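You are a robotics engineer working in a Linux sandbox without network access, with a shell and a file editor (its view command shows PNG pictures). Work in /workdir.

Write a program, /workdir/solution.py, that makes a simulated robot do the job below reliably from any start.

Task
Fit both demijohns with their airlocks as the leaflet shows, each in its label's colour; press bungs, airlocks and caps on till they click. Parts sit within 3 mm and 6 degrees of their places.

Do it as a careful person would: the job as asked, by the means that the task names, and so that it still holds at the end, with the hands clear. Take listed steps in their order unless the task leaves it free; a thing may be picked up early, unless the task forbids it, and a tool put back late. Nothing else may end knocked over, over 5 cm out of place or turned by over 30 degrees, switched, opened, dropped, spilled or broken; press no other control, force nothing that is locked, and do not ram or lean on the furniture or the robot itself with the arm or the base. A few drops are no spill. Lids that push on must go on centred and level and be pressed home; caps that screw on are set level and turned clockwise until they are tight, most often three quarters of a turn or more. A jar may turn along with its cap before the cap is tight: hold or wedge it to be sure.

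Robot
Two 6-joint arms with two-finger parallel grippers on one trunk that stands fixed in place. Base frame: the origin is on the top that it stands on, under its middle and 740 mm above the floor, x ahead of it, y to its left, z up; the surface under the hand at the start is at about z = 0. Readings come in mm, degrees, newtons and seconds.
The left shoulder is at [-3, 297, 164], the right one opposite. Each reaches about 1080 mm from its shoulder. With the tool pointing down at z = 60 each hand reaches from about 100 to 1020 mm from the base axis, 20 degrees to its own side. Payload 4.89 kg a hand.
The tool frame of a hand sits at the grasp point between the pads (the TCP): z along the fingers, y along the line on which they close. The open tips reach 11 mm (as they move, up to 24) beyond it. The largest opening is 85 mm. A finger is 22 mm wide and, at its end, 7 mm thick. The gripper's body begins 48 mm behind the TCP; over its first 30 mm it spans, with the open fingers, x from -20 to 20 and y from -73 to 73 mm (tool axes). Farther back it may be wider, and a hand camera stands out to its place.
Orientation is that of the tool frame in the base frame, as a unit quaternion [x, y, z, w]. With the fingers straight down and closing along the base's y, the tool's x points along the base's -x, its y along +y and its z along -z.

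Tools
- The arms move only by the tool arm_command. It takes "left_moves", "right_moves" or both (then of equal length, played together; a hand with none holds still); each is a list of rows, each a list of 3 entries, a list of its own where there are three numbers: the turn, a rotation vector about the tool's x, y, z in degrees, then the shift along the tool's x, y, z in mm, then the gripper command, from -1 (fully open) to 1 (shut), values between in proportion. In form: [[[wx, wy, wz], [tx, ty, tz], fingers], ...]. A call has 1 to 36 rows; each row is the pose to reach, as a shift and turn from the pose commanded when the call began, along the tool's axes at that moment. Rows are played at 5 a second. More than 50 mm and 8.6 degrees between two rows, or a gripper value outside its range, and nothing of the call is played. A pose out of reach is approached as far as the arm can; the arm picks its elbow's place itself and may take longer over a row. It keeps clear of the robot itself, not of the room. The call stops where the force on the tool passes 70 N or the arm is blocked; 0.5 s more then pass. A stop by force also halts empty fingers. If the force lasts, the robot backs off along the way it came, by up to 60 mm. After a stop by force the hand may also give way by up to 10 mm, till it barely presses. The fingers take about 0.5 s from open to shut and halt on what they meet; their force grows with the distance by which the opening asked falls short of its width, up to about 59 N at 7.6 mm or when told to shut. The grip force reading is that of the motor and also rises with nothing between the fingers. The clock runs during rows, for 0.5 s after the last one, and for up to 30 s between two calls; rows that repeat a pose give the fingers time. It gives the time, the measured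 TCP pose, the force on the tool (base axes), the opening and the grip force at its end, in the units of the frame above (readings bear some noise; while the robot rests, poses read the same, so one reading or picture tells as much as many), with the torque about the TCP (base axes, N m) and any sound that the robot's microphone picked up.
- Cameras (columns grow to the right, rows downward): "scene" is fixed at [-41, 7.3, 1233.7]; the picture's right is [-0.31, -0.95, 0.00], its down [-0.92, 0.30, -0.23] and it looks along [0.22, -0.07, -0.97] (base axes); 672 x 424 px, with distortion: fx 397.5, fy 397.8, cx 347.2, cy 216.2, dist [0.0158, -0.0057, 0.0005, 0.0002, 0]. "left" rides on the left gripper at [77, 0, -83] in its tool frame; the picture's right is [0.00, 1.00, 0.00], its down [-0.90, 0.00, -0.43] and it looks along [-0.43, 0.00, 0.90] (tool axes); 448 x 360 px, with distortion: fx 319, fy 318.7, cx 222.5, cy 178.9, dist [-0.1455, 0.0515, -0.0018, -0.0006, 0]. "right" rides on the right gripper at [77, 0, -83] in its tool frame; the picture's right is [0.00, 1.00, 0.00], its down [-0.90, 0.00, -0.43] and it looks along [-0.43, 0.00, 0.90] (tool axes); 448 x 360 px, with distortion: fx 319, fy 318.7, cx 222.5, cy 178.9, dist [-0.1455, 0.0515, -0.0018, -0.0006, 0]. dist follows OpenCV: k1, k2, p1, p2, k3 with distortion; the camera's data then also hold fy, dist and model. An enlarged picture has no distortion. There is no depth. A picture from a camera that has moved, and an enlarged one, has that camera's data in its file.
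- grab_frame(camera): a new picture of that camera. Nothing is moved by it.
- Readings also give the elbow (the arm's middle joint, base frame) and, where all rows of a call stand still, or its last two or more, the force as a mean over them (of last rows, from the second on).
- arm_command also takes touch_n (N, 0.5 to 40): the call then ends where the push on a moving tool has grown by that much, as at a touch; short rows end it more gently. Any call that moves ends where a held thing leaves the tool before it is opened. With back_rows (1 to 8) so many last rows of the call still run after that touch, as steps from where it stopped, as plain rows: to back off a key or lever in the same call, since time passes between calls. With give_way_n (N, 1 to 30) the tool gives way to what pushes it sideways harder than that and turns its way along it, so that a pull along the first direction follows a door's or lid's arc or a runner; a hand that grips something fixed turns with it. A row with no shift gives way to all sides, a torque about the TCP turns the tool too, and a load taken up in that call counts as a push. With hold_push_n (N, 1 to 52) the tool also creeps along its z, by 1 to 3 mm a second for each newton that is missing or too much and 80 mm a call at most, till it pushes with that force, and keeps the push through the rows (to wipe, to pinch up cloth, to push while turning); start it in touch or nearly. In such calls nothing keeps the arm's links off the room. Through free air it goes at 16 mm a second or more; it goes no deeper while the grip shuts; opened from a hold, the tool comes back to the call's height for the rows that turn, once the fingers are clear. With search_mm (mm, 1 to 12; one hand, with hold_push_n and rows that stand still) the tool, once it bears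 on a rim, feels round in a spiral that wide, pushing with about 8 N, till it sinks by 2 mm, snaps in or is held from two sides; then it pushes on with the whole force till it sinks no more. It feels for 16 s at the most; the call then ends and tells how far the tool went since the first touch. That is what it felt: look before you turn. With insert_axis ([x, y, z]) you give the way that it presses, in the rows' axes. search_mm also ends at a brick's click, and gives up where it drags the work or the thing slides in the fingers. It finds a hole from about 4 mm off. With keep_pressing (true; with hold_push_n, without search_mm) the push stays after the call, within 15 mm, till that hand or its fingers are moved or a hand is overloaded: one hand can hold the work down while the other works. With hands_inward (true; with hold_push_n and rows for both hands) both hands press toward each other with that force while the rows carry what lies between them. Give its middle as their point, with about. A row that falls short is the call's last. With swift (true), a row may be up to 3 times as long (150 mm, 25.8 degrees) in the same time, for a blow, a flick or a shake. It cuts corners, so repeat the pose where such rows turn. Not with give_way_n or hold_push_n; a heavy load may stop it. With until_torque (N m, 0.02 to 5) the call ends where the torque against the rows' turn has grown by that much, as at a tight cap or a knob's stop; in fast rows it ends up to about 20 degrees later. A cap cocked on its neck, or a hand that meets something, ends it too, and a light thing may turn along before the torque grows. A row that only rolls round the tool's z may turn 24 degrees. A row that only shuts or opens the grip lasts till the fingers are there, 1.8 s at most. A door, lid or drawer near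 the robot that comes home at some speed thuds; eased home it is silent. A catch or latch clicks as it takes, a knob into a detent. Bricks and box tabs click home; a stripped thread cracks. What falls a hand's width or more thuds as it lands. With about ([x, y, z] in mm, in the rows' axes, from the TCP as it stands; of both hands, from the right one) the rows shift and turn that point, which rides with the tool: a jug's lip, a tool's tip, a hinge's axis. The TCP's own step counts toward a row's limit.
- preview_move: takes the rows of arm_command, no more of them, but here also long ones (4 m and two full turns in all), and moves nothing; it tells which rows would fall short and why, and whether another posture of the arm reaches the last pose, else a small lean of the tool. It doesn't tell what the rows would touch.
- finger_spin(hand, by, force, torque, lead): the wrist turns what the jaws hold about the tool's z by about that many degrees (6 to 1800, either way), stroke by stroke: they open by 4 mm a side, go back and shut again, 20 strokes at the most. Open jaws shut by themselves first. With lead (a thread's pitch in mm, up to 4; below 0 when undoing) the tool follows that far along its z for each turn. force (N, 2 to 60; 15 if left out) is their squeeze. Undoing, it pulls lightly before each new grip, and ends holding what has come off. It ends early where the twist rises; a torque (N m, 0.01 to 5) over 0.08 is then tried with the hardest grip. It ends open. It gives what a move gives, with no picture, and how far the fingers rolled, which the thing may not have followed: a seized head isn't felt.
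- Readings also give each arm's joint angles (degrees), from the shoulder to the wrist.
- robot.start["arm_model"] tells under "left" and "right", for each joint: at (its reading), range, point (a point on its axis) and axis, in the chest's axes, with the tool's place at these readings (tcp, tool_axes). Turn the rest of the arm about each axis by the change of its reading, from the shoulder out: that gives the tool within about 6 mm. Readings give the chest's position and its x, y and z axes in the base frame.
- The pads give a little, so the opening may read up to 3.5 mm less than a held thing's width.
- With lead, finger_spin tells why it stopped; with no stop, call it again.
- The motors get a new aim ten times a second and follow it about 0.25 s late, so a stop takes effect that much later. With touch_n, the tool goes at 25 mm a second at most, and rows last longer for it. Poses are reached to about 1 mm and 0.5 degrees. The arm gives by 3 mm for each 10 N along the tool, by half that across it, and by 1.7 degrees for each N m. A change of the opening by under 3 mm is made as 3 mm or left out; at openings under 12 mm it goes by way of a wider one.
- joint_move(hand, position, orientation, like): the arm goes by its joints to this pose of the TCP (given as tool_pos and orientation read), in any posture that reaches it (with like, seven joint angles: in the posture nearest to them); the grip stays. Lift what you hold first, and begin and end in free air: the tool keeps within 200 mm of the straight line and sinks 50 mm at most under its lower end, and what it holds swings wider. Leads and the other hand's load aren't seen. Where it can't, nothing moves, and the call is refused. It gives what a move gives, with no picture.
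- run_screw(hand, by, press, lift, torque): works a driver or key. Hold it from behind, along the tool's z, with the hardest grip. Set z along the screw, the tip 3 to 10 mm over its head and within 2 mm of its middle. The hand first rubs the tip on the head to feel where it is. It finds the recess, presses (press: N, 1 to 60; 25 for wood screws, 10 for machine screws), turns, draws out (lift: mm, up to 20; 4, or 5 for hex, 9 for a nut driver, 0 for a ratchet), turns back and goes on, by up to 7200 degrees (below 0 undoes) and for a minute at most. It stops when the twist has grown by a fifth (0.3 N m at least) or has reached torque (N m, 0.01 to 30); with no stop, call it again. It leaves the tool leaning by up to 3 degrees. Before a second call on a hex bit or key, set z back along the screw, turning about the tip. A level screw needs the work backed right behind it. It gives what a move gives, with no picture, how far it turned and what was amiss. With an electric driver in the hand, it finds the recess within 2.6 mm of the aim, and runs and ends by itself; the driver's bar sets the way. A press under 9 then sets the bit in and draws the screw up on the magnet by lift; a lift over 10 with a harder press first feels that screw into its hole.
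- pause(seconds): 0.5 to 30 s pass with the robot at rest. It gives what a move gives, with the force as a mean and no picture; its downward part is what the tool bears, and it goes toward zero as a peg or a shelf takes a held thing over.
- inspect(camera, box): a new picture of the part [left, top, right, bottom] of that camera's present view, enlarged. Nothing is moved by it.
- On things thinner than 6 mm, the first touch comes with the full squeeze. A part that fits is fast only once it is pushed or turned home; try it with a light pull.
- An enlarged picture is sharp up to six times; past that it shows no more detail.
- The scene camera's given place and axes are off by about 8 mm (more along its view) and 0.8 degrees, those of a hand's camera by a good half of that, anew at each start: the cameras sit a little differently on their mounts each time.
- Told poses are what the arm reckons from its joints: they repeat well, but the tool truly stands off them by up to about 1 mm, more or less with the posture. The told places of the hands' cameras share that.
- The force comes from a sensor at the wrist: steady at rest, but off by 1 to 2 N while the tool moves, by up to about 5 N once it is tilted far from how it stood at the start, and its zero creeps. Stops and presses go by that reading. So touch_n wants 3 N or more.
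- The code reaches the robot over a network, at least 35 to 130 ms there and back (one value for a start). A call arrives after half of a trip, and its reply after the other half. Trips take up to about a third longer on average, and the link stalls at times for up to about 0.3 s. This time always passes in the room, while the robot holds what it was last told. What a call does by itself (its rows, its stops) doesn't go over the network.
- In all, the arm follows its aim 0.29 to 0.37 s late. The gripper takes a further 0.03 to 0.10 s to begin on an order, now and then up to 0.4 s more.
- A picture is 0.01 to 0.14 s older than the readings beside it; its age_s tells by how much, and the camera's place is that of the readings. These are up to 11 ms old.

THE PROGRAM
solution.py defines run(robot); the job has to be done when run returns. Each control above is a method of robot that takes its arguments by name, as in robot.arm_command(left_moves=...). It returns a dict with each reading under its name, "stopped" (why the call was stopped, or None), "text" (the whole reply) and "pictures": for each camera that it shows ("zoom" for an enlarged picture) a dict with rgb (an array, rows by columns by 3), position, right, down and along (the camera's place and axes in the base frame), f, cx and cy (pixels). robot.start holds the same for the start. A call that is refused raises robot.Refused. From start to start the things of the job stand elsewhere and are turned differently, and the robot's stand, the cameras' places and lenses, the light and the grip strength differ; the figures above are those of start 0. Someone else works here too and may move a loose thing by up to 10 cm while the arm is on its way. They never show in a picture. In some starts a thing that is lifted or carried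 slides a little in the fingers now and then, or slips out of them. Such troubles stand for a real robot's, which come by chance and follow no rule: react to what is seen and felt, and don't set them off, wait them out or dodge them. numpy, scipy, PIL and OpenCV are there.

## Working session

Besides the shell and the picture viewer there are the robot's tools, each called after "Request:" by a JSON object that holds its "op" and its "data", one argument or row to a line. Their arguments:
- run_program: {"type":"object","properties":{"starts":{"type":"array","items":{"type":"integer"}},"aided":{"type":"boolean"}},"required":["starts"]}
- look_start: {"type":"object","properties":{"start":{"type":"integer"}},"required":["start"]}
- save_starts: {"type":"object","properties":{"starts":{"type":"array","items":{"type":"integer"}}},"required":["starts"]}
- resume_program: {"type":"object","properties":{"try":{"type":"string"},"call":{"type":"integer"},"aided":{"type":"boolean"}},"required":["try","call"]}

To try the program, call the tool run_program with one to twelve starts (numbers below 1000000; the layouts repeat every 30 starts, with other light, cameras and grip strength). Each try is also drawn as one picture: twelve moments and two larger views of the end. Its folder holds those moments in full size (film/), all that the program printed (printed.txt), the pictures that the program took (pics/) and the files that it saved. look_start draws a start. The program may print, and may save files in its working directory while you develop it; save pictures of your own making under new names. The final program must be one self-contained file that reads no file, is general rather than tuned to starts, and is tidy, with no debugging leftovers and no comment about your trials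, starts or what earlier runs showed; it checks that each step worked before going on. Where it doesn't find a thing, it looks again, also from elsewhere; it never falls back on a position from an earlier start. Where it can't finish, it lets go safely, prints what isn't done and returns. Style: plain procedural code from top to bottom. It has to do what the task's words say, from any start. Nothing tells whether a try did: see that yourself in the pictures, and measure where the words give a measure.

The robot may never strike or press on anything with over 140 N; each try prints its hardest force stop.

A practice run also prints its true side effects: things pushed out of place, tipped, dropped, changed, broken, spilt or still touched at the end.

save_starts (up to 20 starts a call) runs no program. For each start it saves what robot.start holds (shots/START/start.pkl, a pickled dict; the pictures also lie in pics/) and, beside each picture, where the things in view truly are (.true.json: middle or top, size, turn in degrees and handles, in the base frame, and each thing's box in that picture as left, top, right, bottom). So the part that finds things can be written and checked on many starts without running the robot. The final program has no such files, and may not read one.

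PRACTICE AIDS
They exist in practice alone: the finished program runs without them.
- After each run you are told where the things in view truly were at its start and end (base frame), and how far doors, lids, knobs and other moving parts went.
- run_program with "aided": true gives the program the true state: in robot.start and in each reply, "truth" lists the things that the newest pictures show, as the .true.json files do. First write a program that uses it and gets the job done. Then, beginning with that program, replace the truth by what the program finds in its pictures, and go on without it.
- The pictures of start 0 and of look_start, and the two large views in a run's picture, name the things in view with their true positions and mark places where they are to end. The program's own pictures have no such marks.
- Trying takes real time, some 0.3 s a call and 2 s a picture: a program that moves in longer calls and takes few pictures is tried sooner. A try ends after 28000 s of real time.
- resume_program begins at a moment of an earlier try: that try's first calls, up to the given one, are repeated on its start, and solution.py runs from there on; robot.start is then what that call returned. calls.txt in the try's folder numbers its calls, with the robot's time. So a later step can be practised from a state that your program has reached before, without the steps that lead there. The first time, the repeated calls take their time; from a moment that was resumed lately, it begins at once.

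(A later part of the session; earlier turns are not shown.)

```bash
cd /workdir && ls src dev && wc -l src/*.py && cat dev/mk.sh && cat src/p9_job.py
```

```text
dev:
base.py
brief.sh
c1.py
c2.py
e1.py
e2.py
ed.py
edit1.py
edit2.py
edit3.py
edit4.py
edit5.py
edit6.py
ex1.py
ex10.py
ex11.py
ex2.py
ex3.py
ex4.py
ex5.py
ex5b.py
ex6.py
ex7.py
ex7h.py
ex8.py
ex9.py
g1.py
g2.py
g3.py
g4.py
g5.py
g6.py
g7.py
geo.py
kin.py
lib.py
mk.sh
r1.py
r2.py
r3.py
r4.py
r5.py
recs.pkl
s1.py
s2.py
show.py
story.sh
stress.py
t1.py
t10.py
t11.py
t12.py
t2.py
t3.py
t4.py
t5.py
t6.py
t7.py
t8.py
t9.py
tail.py
v1.py
v2.py
v3.py
v4.py
v5.py
v6.py
v7.py
w1.py

src:
p1_arm.py
p2_room.py
p3_move.py
p4_camera.py
p5_parts.py
p6_bench.py
p7_search.py
p8_grasp.py
p9_job.py
  146 src/p1_arm.py
  136 src/p2_room.py
  118 src/p3_move.py
  136 src/p4_camera.py
  227 src/p5_parts.py
  154 src/p6_bench.py
  286 src/p7_search.py
  209 src/p8_grasp.py
  344 src/p9_job.py
 1756 total
cd /workdir; cat src/p[0-9]*.py > solution.py; for f in "$@"; do cat dev/$f >> solution.py; done; python -c "import ast;ast.parse(open('/workdir/solution.py').read())"; wc -l solution.py


# ---------------------------------------------------------------- handling the parts
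# A hold is a plan that has been carried out as far as the grasp: its grip is kept up to date from then on.

PRESS_OPENING = {"bung": 14, "airlock": 28, "cap": 20}
SEATED_WITHIN = {"bung": 8, "airlock": 6, "cup": 3, "cap": 5.5}


def holding(job, hold):
    return hold["rule"]["squeeze"] + 1.2 < job["reading"][hold["hand"] + "_grip_width"] < hold["rule"]["width"] + 2.5


def squared(grip):
    """A grip as the shutting fingers leave it: the part midway between them, its axis across or along theirs."""
    if abs(grip[1, 2]) > 0.7:
        return make_pose(turn([90, 0, 0]), grip[:3, 3] * [1, 0, 1])
    return make_pose(turn([0, np.degrees(np.arctan2(grip[0, 2], grip[2, 2])), 0]), grip[:3, 3] * [1, 0, 1])


def still_there(job, hand, part):
    """Looks at a part from where the hand is and brings its pose up to date; False if it has moved."""
    kind, colour, place = part["kind"], part["colour"], part["pose"][:3, 3]
    picture = zoom_on(job, hand, place, 130)
    if (place[2] > 100 or blocked_share(picture["pose"][:3, 3], place, standing_solids(job), []) > 0.35
            or match([picture], kind, colour, part["pose"])[1][0] < 100):
        return True
    if kind == "cup":
        share, pose = fit_edges([picture], kind, part["pose"], 3 * np.eye(3)[:2], 4 * UP)
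    else:
        pose = refine([picture], kind, colour, part["pose"], np.eye(3)[:2], UP, 0.3)
        share = explained([picture], kind, colour, pose)
    distance, angle = apart(pose, part["pose"])
    if share < 0.25 or distance > 5 or angle > 7:
        return False
    part["pose"] = pose
    return True


def seen_in_hand(picture, part, grip):
    """Where near a grip the part shows between the fingers, and how much better it fits there than at that grip."""
    kind, colour, tool = part["kind"], part["colour"], picture["tool"]
    slides, pivot, expected = tool[:3, [0, 2]].T, tool[:3, 1], tool @ grip
    steps = level_grid([-15, -15], [16, 16], 1.5, 0).reshape(-1, 3)
    guesses = [best_shift([picture], kind, colour, make_pose(turn(angle * pivot) @ expected[:3, :3], expected[:3, 3]),
                          steps[:, :2] @ slides, 4 * np.linalg.norm(steps, axis=1) + 1.5 * abs(angle))
               for angle in range(-36, 37, 9)]
    pose = refine([picture], kind, colour, max(guesses, key=lambda guess: guess[0])[1], slides, pivot, 0.3)
    gain = explained([picture], kind, colour, pose) - explained([picture], kind, colour, expected)
    return np.linalg.inv(tool) @ pose, gain


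def has_slid(job, hold):
    """Compares the held part with how it looked when it was grasped; True, with the grip put right, if it has slid.

    The clear cup shows too faintly for that: a slide of it is felt at its seat."""
    if hold["rule"]["kind"] == "cup":
        return False
    picture = zoom_on(job, hold["hand"], (tool_pose(job, hold["hand"]) @ hold["grip"])[:3, 3], 120)
    looks, gain = seen_in_hand(picture, hold["part"], hold.get("looks", hold["grip"]))
    slid = "looks" in hold and gain > 0.13
    if slid:
        hold["grip"] = squared(looks @ np.linalg.inv(hold["looks"]) @ hold["grip"])
    if slid or "looks" not in hold:
        hold["looks"] = looks
    return slid


def move_to(job, hand, tool, opening, other_joints=PARKED):
    """Takes the empty hand to a pose by a clear way, with its fingers at this opening."""
    job["opening"][hand] = opening
    if not reach(job, hand, joints_for(hand, tool)[0], other_joints):
        return False
    if abs(job["reading"][hand + "_grip_width"] - opening) > 2:
        set_fingers(job, hand, opening)
    return True


def follow(job, hand, path, **options):
    """Moves the hand straight from pose to pose; True if it got to the last one."""
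    corners = [tool_pose(job, hand)] + list(path)
    poses = [pose for a, b in zip(corners, corners[1:]) for pose in straight(a, b, 15)]
    return play(job, hand, poses + poses[-1:], **options) and apart(tool_pose(job, hand), path[-1])[0] < 3


def back_off(job, hand, tool):
    """Draws the hand back from a pose on the bench, along the way that it came."""
    for _ in range(3):
        path = [pose for pose in bench_path(tool)[:0:-1] if pose[2, 3] > tool_pose(job, hand)[2, 3] + 3]
        if follow(job, hand, path + bench_path(tool)[:1]) or not lost_hold(job):
            return


def pick_up(job, part, plan):
    """Takes a part as planned and lifts it; the hold, or None."""
    hand, hold = plan["hand"], None
    on_part = np.linalg.inv(part["pose"]) @ plan["tool"]
    job["parts"].append(part)
    if not move_to(job, hand, bench_path(plan["tool"])[0], plan["opening"], plan["other_joints"]):
        job["failed"].append((hand, plan["tool"]))
        return None
    forget(job, part)
    if not still_there(job, hand, part):
        return None
    tool = part["pose"] @ on_part
    arrived = follow(job, hand, bench_path(tool)[1:], touch_n=6)
    there = still_there(job, hand, part)
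    if there and arrived:
        set_fingers(job, hand, plan["rule"]["squeeze"])
        if holding(job, plan):
            hold = dict(plan, part=part, grip=squared(np.linalg.inv(tool_pose(job, hand)) @ part["pose"]))
            has_slid(job, hold)
        else:
            set_fingers(job, hand, plan["opening"])
    if there and hold is None:
        job["failed"].append((hand, tool))
    back_off(job, hand, tool)
    return hold if hold is not None and holding(job, hold) else None


def carry(job, hold, goal_options, path_to):
    """Takes a held part to the start of the path to one of its goals; the tool pose of that goal, or None."""
    hand = hold["hand"]
    has_slid(job, hold)
    for _ in range(4):
        options = goal_options(hold)
        if not options:
            break
        starts = joints_for(hand, [path_to(tool)[0] for _, tool in options])
        order = np.argsort([cost for cost, _ in options] + joint_cost(starts, joints_now(job, hand)) / 25)
        for k in order[:4]:
            arrived = travel(job, hand, starts[k], load_of(hold))
            if arrived or not holding(job, hold):
                break
        if not (arrived and holding(job, hold)):
            break
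        if not has_slid(job, hold):
            return options[k][1]
    return None


def lower(job, hand, tool, gently, beyond):
    """Lowers the hand till it touches, at most a little beyond a pose; how far above that pose it halted."""
    if glide(job, hand, shifted(tool, gently * UP), touch_n=8):
        glide(job, hand, shifted(tool, -beyond * UP), step=3, touch_n=4)
    return tool_pose(job, hand)[2, 3] - tool[2, 3]


def rise(job, hand, height):
    goal = shifted(tool_pose(job, hand), height * UP)
    for _ in range(3):
        if glide(job, hand, goal, step=15) or not lost_hold(job):
            return


def put_down(job, hold):
    """Lays a held part down at an open place on the bench, and lets go."""
    hand = hold["hand"]
    for _ in range(3):
        tool = carry(job, hold, lambda hold: spare_options(job, hold) or upright_options(job, hold), bench_path)
        if tool is not None or not holding(job, hold):
            break
        rise(job, hand, 40)
    if not holding(job, hold):
        return
    if tool is None:
        tool = shifted(tool_pose(job, hand), -(tool_pose(job, hand) @ hold["grip"])[2, 3] * UP)
    else:
        follow(job, hand, bench_path(tool)[1:-2], touch_n=8)
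    lower(job, hand, tool, 20, 8)
    tool = tool_pose(job, hand)
    set_fingers(job, hand, hold["rule"]["width"] + 12)
    back_off(job, hand, tool)


def set_on_seat(job, hold, seat):
    """Sets a held part onto its seat and lets go; it stays in the hand if it won't go on."""
    hand, kind = hold["hand"], hold["rule"]["kind"]
    for _ in range(1 if kind == "cup" else 3):
        tool = carry(job, hold, lambda hold: seat_options(job, hold, seat), seat_path)
        if tool is None:
            return
        glide(job, hand, seat_path(tool)[0])
        above = lower(job, hand, tool, 36, 4)
        if above > SEATED_WITHIN[kind] and kind != "cup" and holding(job, hold):
            play(job, hand, [tool_pose(job, hand)] * 3, hold_push_n=9, search_mm=5, insert_axis=(-tool[2, :3]).tolist())
            above = tool_pose(job, hand)[2, 3] - tool[2, 3]
        if above < SEATED_WITHIN[kind] or not holding(job, hold):
            set_fingers(job, hand, hold["rule"]["width"] + 12)
        rise(job, hand, 75 - above)
        if not holding(job, hold):
            return


def come_over(job, hand, place, opening, headings):
    """Brings the fingertips, pointing down, over a place; the tool pose at which they would reach it, or None."""
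    tools = [make_pose(turn([0, 0, heading]) @ FINGERS_DOWN, place + tip_reach(opening) * UP) for heading in headings]
    costs = path_costs(job, hand, [seat_path(shifted(tool, 10 * UP)) for tool in tools], opening, None, PARKED, 4)
    costs += joint_cost(joints_for(hand, tools), joints_now(job, hand)) / 25
    for k in np.argsort(costs)[:3]:
        if np.isfinite(costs[k]) and move_to(job, hand, shifted(tools[k], 60 * UP), opening):
            return tools[k]
    return None


def press_home(job, hand, kind, seat):
    """Presses a part down with the fingertips, harder by degrees, till it clicks.

    Gives how far it then stands above its seat, or None if it isn't there."""
    above = None
    for _ in range(2):
        tool = come_over(job, hand, apply(seat, HULLS[kind][-1][2] * UP), PRESS_OPENING[kind], range(0, 360, 15))
        if tool is None:
            break
        above = lower(job, hand, tool, 16, 4)
        for force in (10, 18, 26, 34, 42, 50):
            if (job["clicked"] and above < 2.5) or not -3 < above < 20:
                break
            play(job, hand, [tool_pose(job, hand)] * 6, hold_push_n=force)
            above = tool_pose(job, hand)[2, 3] - tool[2, 3]
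        rise(job, hand, 50)
        if above < -3:
            return None
        if job["clicked"] and above < 2.5:
            break
    return above


def cup_offset(job, hand, neck):
    """How far the cup's top stands off the airlock's middle, from straight above; None if it doesn't show."""
    rim = neck + AIRLOCK_RIM * UP
    picture = look_down(job, rim, [hand])
    if picture is None:
        return None
    rim, _ = circles_centre(picture, rim, 15, 19)
    top, plainness = circles_centre(picture, rim - 9 * UP, 9.3, 11.2)
    return (top - rim) * [1, 1, 0] if plainness > 0.1 else None


def centre_cup(job, hand, neck):
    """Feels with the shut fingertips that the cup is down in the airlock, and slides it to the middle.

    Gives 0 if it is inside, how far it stands above its seat if it is stuck, or None if it isn't there."""
    for attempt in range(7):
        offset = cup_offset(job, hand, neck)
        stroke = np.zeros(3) if offset is None else -unit(offset) * min(np.linalg.norm(offset), 4)
        sliding = np.linalg.norm(stroke) > 1.5
        if attempt and not sliding:
            break
        heading = np.degrees(np.arctan2(stroke[1], stroke[0]))
        headings = heading + np.array([0, 180, 20, -20, 160, 200]) if sliding else range(0, 360, 15)
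        tool = come_over(job, hand, neck + (SEATS["cup"] + 18) * UP - stroke / 2, 0, headings)
        if tool is None:
            break
        glide(job, hand, shifted(tool, 5 * UP), touch_n=5)
        above = tool_pose(job, hand)[2, 3] - tool[2, 3]
        if sliding and above < 8:
            glide(job, hand, shifted(tool, -3 * UP), step=1.2, touch_n=3)
            start = tool_pose(job, hand)
            goal = shifted(start, stroke)
            play(job, hand, [start] * 2 + straight(start, goal, 1) + [goal] * 2, hold_push_n=5)
        rise(job, hand, 50)
        if above > 13:
            return above
    return None if offset is None else 0.0


# ---------------------------------------------------------------- the job

def finish(job, hand, part, colour):
    """Brings a part that was left at its seat home; True if it is home.

    One that stands proud of its seat is listed as loose again, to be taken off."""
    kind, neck = part["kind"], job["measured"][colour, hand]
    job["fitted"][colour].append(kind)
    above = centre_cup(job, hand, neck) if kind == "cup" else press_home(job, hand, kind, seat_pose(neck, kind))
    if above is not None and above < 2.5:
        return True
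    job["fitted"][colour].pop()
    if above is not None:
        job["parts"].append(dict(part, pose=shifted(seat_pose(neck, kind), above * UP)))
    return False


def fit(job, kind, colour):
    """Fits one part to the demijohn of this colour; False if that couldn't be done."""
    last_seen = None
    for _ in range(12):
        seat = seat_pose(job["necks"][colour], kind)
        part = min(search(job, kind, colour, last_seen), key=lambda part: apart(part["pose"], seat)[0], default=None)
        if part is None:
            return False
        forget(job, part)
        last_seen = part["pose"][:3, 3]
        plan = choose_plan(job, part, seat)
        if plan is None:
            job["barren"].append({"place": last_seen, "colour": part["colour"] or "white"})
            continue
        hand = plan["hand"]
        neck = measure_neck(job, colour, hand)
        if neck is None:
            return False
        hold = pick_up(job, part, plan)
        if hold is not None:
            job["clicked"] = False
            if plan["direct"]:
                set_on_seat(job, hold, seat_pose(neck, kind))
            if holding(job, hold):
                put_down(job, hold)
            last_seen = (tool_pose(job, hand) @ hold["grip"])[:3, 3]
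        if np.linalg.norm((last_seen - neck)[:2]) < 50 and finish(job, hand, part, colour):
            return True
    return False


def park(job):
    for hand in HANDS + HANDS[:1]:
        job["opening"][hand] = 85
        travel(job, hand, PARKED)


def new_job(robot):
    """All that the program knows and keeps track of."""
    job = {"robot": robot, "reading": robot.start, "clicked": False, "rng": np.random.default_rng(0),
           "opening": dict.fromkeys(HANDS, 85), "fix": dict.fromkeys(HANDS, np.eye(4)), "wood": dict.fromkeys(HANDS),
           "wall": NEAREST_BACK_WALL, "tall": [UNSEEN], "low": [], "parts": [], "spots": [], "barren": [], "necks": {}, "measured": {},
           "failed": [], "fitted": {colour: [] for colour in COLOURS}}
    job["lens"] = {hand: as_picture(job, hand, robot.start["pictures"][hand]) for hand in HANDS}
    job["mount"] = {hand: np.linalg.inv(tool_pose(job, hand)) @ job["lens"][hand]["told"] for hand in HANDS}
    return job


def run(robot):
    job = new_job(robot)
    park(job)
    if learn_bench(job) and read_labels(job):
        examine_spots(job, [named(kind, colour) for kind in STEPS for colour in COLOURS], 14)
        for step, colour in itertools.product(range(len(STEPS)), COLOURS):
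            if len(job["fitted"][colour]) == step:
                fit(job, STEPS[step], colour)
    park(job)
    undone = [f"{kind} on the {colour} demijohn" for kind in STEPS for colour in COLOURS
              if kind not in job["fitted"][colour]]
    print("Not done: " + ", ".join(undone) if undone else "Both demijohns are fitted.")
```

```bash
cd /workdir && cat src/p8_grasp.py
```

```text
# ---------------------------------------------------------------- choosing a grip
# A grip is the part's pose in the tool frame: the fingers close across the part's axis. A grip's rule gives
# span: where along its axis the part is held; within: the stretch of that axis that the fingers keep to;
# hold: the length of contact that is wanted; pitch: the handiest angle between the fingers and the axis.
# An airlock that lies hard against something is fetched out by its stem, and a cup by its two ends.

ANYWHERE = (-99, 99)
SEAT_RULES = {
    "bung": {"kind": "bung", "width": 42, "squeeze": 37, "span": (1, 14), "within": (2.5, 99), "hold": 11, "pitch": 0},
    "airlock": {"kind": "airlock", "width": 36, "squeeze": 29, "span": (3, 38), "within": (-2, 99), "hold": 20, "pitch": -45},
    "cup": {"kind": "cup", "width": 21, "squeeze": 15, "span": (-18, 17.5), "within": (4, 99), "hold": 6, "pitch": 0},
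    "cap": {"kind": "cap", "width": 42, "squeeze": 35, "span": (-6, 5.5), "within": (-40, 99), "hold": 9, "pitch": 0},
}
STEM_RULE = {"kind": "airlock", "width": 10, "squeeze": 3, "span": (-35, -18), "within": (-99, -18.5), "hold": 12}
END_RULE = {"kind": "cup", "width": 36, "squeeze": 31}
END_GRIPS = [(np.array([make_pose(turn([side, 0, 0]), [0, 0, z]) for z in (15, 17, 19, 21)]), np.array([10, 12, 14, 18]))
             for side in (90, -90)]
SPARE_TILTS = {"bung": (0, 59, 90, 180), "airlock": (90, 120), "cup": (0, 90, 125), "cap": (0, 90, 180)}
LEAST_ROOM = -3
FINGERS_DOWN = np.diag([-1.0, 1, -1])
PARKS = np.array([PARKED, [60, -20, 45, 25, 90, 0], [-60, -20, 45, 25, 90, 0], [-100, -20, 45, 25, 90, 0]])
SPINS = np.array([make_pose(turn([0, 0, angle]), [0, 0, 0]) for angle in range(0, 360, 15)])


def fingertips(width):
    """The corners of the fingers' ends in the tool frame."""
    return np.array([(x, y * (width / 2 + 7), tip_reach(width) - back)
                     for x in (-11, 11) for y in (-1, 1) for back in (0, 30)])


def grips_at(rule, pitch):
    """The sound grips at a pitch and their costs, the best first."""
    axes, tip = turn([0, 180 - pitch, 0]), tip_reach(rule["width"])
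    origins = level_grid([-45, -25], [45.1, 65], 1.5, 0).reshape(-1, 3)[:, [0, 2, 1]]
    line = origins[:, None] + np.arange(*rule["span"], 0.5)[:, None] * axes[:, 2]
    contact = np.min([0.5 * ((np.abs(p[..., 0]) < 10.5) & (p[..., 2] < tip) & (p[..., 2] > tip - 30)).sum(1)
                      for p in (line - 1.5 * axes[:, 0], line, line + 1.5 * axes[:, 0])], 0)
    corners = fingertips(rule["width"]) @ axes[:, 2] - (origins @ axes[:, 2])[:, None]
    off_middle = np.abs(([0, 0, tip - 8] - origins) @ axes[:, 0])
    costs = 20 * np.maximum(1 - contact / rule["hold"], 0) + 0.25 * off_middle
    if rule is SEAT_RULES[rule["kind"]]:
        costs += ((0.6 if rule["kind"] == "cup" else 0.05) * (rule["span"][1] - corners.min(1))
                  + abs(pitch - rule["pitch"]) / 8 + 10 * (rule["kind"] == "airlock" and 0 < pitch < 75))
    sound = np.flatnonzero((corners.min(1) >= rule["within"][0]) & (corners.max(1) <= rule["within"][1])
                           & (contact >= max(4, 0.4 * rule["hold"])))
    sound = sound[np.argsort(costs[sound])]
    return np.array([make_pose(axes, origin) for origin in origins[sound]]).reshape(-1, 4, 4), costs[sound]


def load_of(hold):
    """A held part as balls in the tool frame."""
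    return np.array([[*apply(hold["grip"], [0, 0, z]), radius + 2] for radius, low, high in HULLS[hold["rule"]["kind"]]
                     for z in np.linspace(low + 4, high - 4, 3)])


def tools_round(pose, grip):
    """The tool poses, all round its axis, that hold a part at this pose."""
    return pose @ SPINS @ np.linalg.inv(grip)


def bench_path(tool):
    """From clear above the bench down to a tool pose on it."""
    return [shifted(tool, up * UP - back * tool[:3, 2]) for up, back in ((70, 45), (50, 22), (30, 0), (14, 0), (0, 0))]


def seat_path(tool):
    return [shifted(tool, up * UP) for up in (75, 50, 25, 12)]


def over_bench(tools, rule, gap):
    """Which tool poses point down enough, with their fingertips at least a gap above the bench."""
    tips = tools[..., 2, :3] @ fingertips(rule["width"]).T + tools[..., 2, 3:]
    return (tips.min(-1) > gap) & (tools[..., 2, 2] < -0.4) & (np.abs(tools[..., 2, 1]) < 0.75)


def tightness(room):
    return 1.2 * np.maximum(12 - room, 0) + 6 * np.maximum(2 - room, 0)


def path_costs(job, hand, paths, opening, load, other_joints, least, slack=12):
    """A cost for each path of tool poses, the higher the less room it has; infinite under the least room."""
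    if not len(paths):
        return np.zeros(0)
    joints = joints_for(hand, paths)
    check = checker(job, hand, opening, None, other_joints, -12, slack)
    room, own = (values.reshape(len(paths), -1).min(1) for values in check(joints))
    joints = joints.reshape(len(paths), -1, 6)
    costs = tightness(room) + 0.5 * np.maximum(15 - own, 0) + np.abs(joints[:, 0, 4] - 90) / 30
    costs[(room < least) | (own < 1) | (np.abs(np.diff(joints, axis=1)).max((1, 2)) > 25)] = np.inf
    usable = np.flatnonzero(np.isfinite(costs))
    if len(usable):
        costs[usable[checker(job, hand, opening, load, other_joints)(joints[usable, 0])[0] < 6]] = np.inf
    return costs


def seat_options(job, hold, seat):
    """The tool poses that bring a held part to its seat, with their costs."""
    tools, width = tools_round(seat, hold["grip"]), hold["rule"]["width"]
    if hold["rule"]["kind"] == "cup":
        rim = seat[2, 3] - SEATS["cup"] + AIRLOCK_RIM
        tools[:, 2, 3] += rim - apply(tools[0], fingertips(width))[:, 2].min()
    paths = [seat_path(tool) for tool in tools]
    costs = path_costs(job, hold["hand"], paths, width + 12, load_of(hold), hold["other_joints"], 4, slack=32)
    return [(cost, tool) for cost, tool in zip(costs, tools) if np.isfinite(cost)]


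def spare_place(job, hand):
    """An open place on the bench within easy reach of this hand."""
    places = level_grid([200, -480], [560, 481], 20, 10).reshape(-1, 3)
    room = np.min([solid_distance(solid, places) for solid in known_solids(job) + MAST], 0)
    handy = np.linalg.norm(places[:, :2] - [450, 300 if hand == "left" else -300], axis=1)
    return places[np.argmax(np.minimum(room, 110) - 0.12 * handy)]


def bench_options(job, hold, tools, toll):
    """Those of these tool poses on the bench that the loaded hand can get to, with their costs."""
    paths, width = [bench_path(tool) for tool in tools], hold["rule"]["width"]
    costs = path_costs(job, hold["hand"], paths, width + 12, load_of(hold), hold["other_joints"], 2)
    return [(cost + toll, tool) for cost, tool in zip(costs, tools) if np.isfinite(cost)]


def spare_options(job, hold):
    """The tool poses that lay a held part down at a spare place so that it rests, with their costs."""
    place, rule, options = spare_place(job, hold["hand"]), hold["rule"], []
    for rank, tilt in enumerate(SPARE_TILTS[rule["kind"]]):
        tools = np.vstack([tools_round(resting(rule["kind"], place, tilt, heading), hold["grip"])
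                           for heading in (range(0, 360, 30) if tilt % 180 else [0])])
        options += bench_options(job, hold, tools[over_bench(tools, rule, -1.5) & (np.abs(tools[:, 2, 1]) < 0.1)], 15 * rank)
    return options


def upright_options(job, hold):
    """The tool poses, fingers down, that bring a held part down to a spare place however it is held, with their costs."""
    depth = max(outline_points(hold["rule"]["kind"], hold["grip"])[:, 2].max(), tip_reach(hold["rule"]["width"]))
    tool = make_pose(FINGERS_DOWN, spare_place(job, hold["hand"]) * [1, 1, 0] + depth * UP)
    return bench_options(job, hold, tool @ SPINS, 0)


def hand_room(tools, opening, solids):
    """The room that the front of the hand has at each of these tool poses."""
    balls = hand_balls(opening)
    points = balls[:, :3] @ tools[:, :3, :3].transpose(0, 2, 1) + tools[:, None, :3, 3]
    room = points[..., 2].min(1) + 8
    for solid in solids:
        near = np.linalg.norm(points - solid["pose"][:3, 3], axis=2) < np.linalg.norm(solid["half"]) + balls[:, 3] + 12
        gaps = np.full(near.shape, 12.0)
        gaps[near] = solid_distance(solid, points[near]) - np.broadcast_to(balls[:, 3], near.shape)[near]
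        room = np.minimum(room, gaps.min(1))
    return room


def ways_to_take(job, pose, rule):
    """Ways for a hand to take a part at this pose, whatever its arm has to do, the best first."""
    solids, ways = known_solids(job) + MAST, []
    for grips, costs in END_GRIPS if rule is END_RULE else [grips_at(rule, pitch) for pitch in range(-165, 181, 15)]:
        all_tools = pose @ SPINS[:, None] @ np.linalg.inv(grips)
        for tools, usable in zip(all_tools, over_bench(all_tools, rule, 1.5)):
            best, way, rows = np.inf, None, np.flatnonzero(usable)
            for some, (spare, toll) in itertools.product((rows[:6], rows[6::2]), ((20, 0), (10, 4), (5, 8))):
                if len(some) and costs[some[0]] + toll < best:
                    room = hand_room(tools[some], rule["width"] + spare, solids)
                    total = np.where(room > LEAST_ROOM, costs[some] + toll + tightness(room), np.inf)
                    if total.min() < best:
                        best, k = total.min(), some[np.argmin(total)]
                        way = {"rule": rule, "grip": grips[k], "tool": tools[k], "opening": rule["width"] + spare,
                               "cost": costs[k] + toll}
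            if way is not None:
                awkward = 6 * (1 + way["tool"][2, 2]) + 25 * abs(way["tool"][2, 1])
                ways.append((best + awkward, dict(way, cost=way["cost"] + awkward)))
    return [way for _, way in sorted(ways, key=lambda entry: entry[0])]


def plan_pick(job, ways, goal_options, other_joints, limit):
    """The best of these ways with a hand that can also take the part on to a goal; None if all cost over the limit."""
    best, goals = None, {}
    for way, hand in itertools.product(ways, HANDS):
        plan, tool = dict(way, hand=hand, other_joints=other_joints), way["tool"]
        plan["cost"] += 40 * sum(h == hand and apart(tool, failed)[0] < 15 and apart(tool, failed)[1] < 25
                                 for h, failed in job["failed"])
        plan["cost"] += joint_cost(joints_for(hand, tool)[0], joints_now(job, hand)) / 100
        if plan["cost"] < limit:
            plan["cost"] += path_costs(job, hand, [bench_path(tool)], way["opening"], load_of(way), other_joints, LEAST_ROOM)[0]
        if plan["cost"] < limit:
            key = hand, way["grip"].tobytes()
            if key not in goals:
                goals[key] = min([cost for cost, _ in goal_options(plan)], default=np.inf)
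            plan["cost"] += goals[key]
        if plan["cost"] < limit:
            best, limit = plan, plan["cost"]
    return best


def choose_plan(job, part, seat):
    """How to take a part: straight to its seat if that goes well, else to lay it down better first; or None."""
    rule, best, limit = SEAT_RULES[part["kind"]], None, np.inf
    for rule in [rule, dict(rule, within=ANYWHERE)] + [r for r in (STEM_RULE, END_RULE) if r["kind"] == part["kind"]]:
        direct = rule is SEAT_RULES[part["kind"]]
        ways = ways_to_take(job, part["pose"], rule) if limit > 40 else []
        for park in PARKS:
            toll = 30 * (not direct) + 8 * (park[0] != PARKED[0])
            plan = plan_pick(job, ways, lambda hold: seat_options(job, hold, seat) if direct else spare_options(job, hold),
                             park, limit - toll)
            if plan is not None:
                best, limit = dict(plan, direct=direct), plan["cost"] + toll
            if limit < 35:
                break
    return best
```

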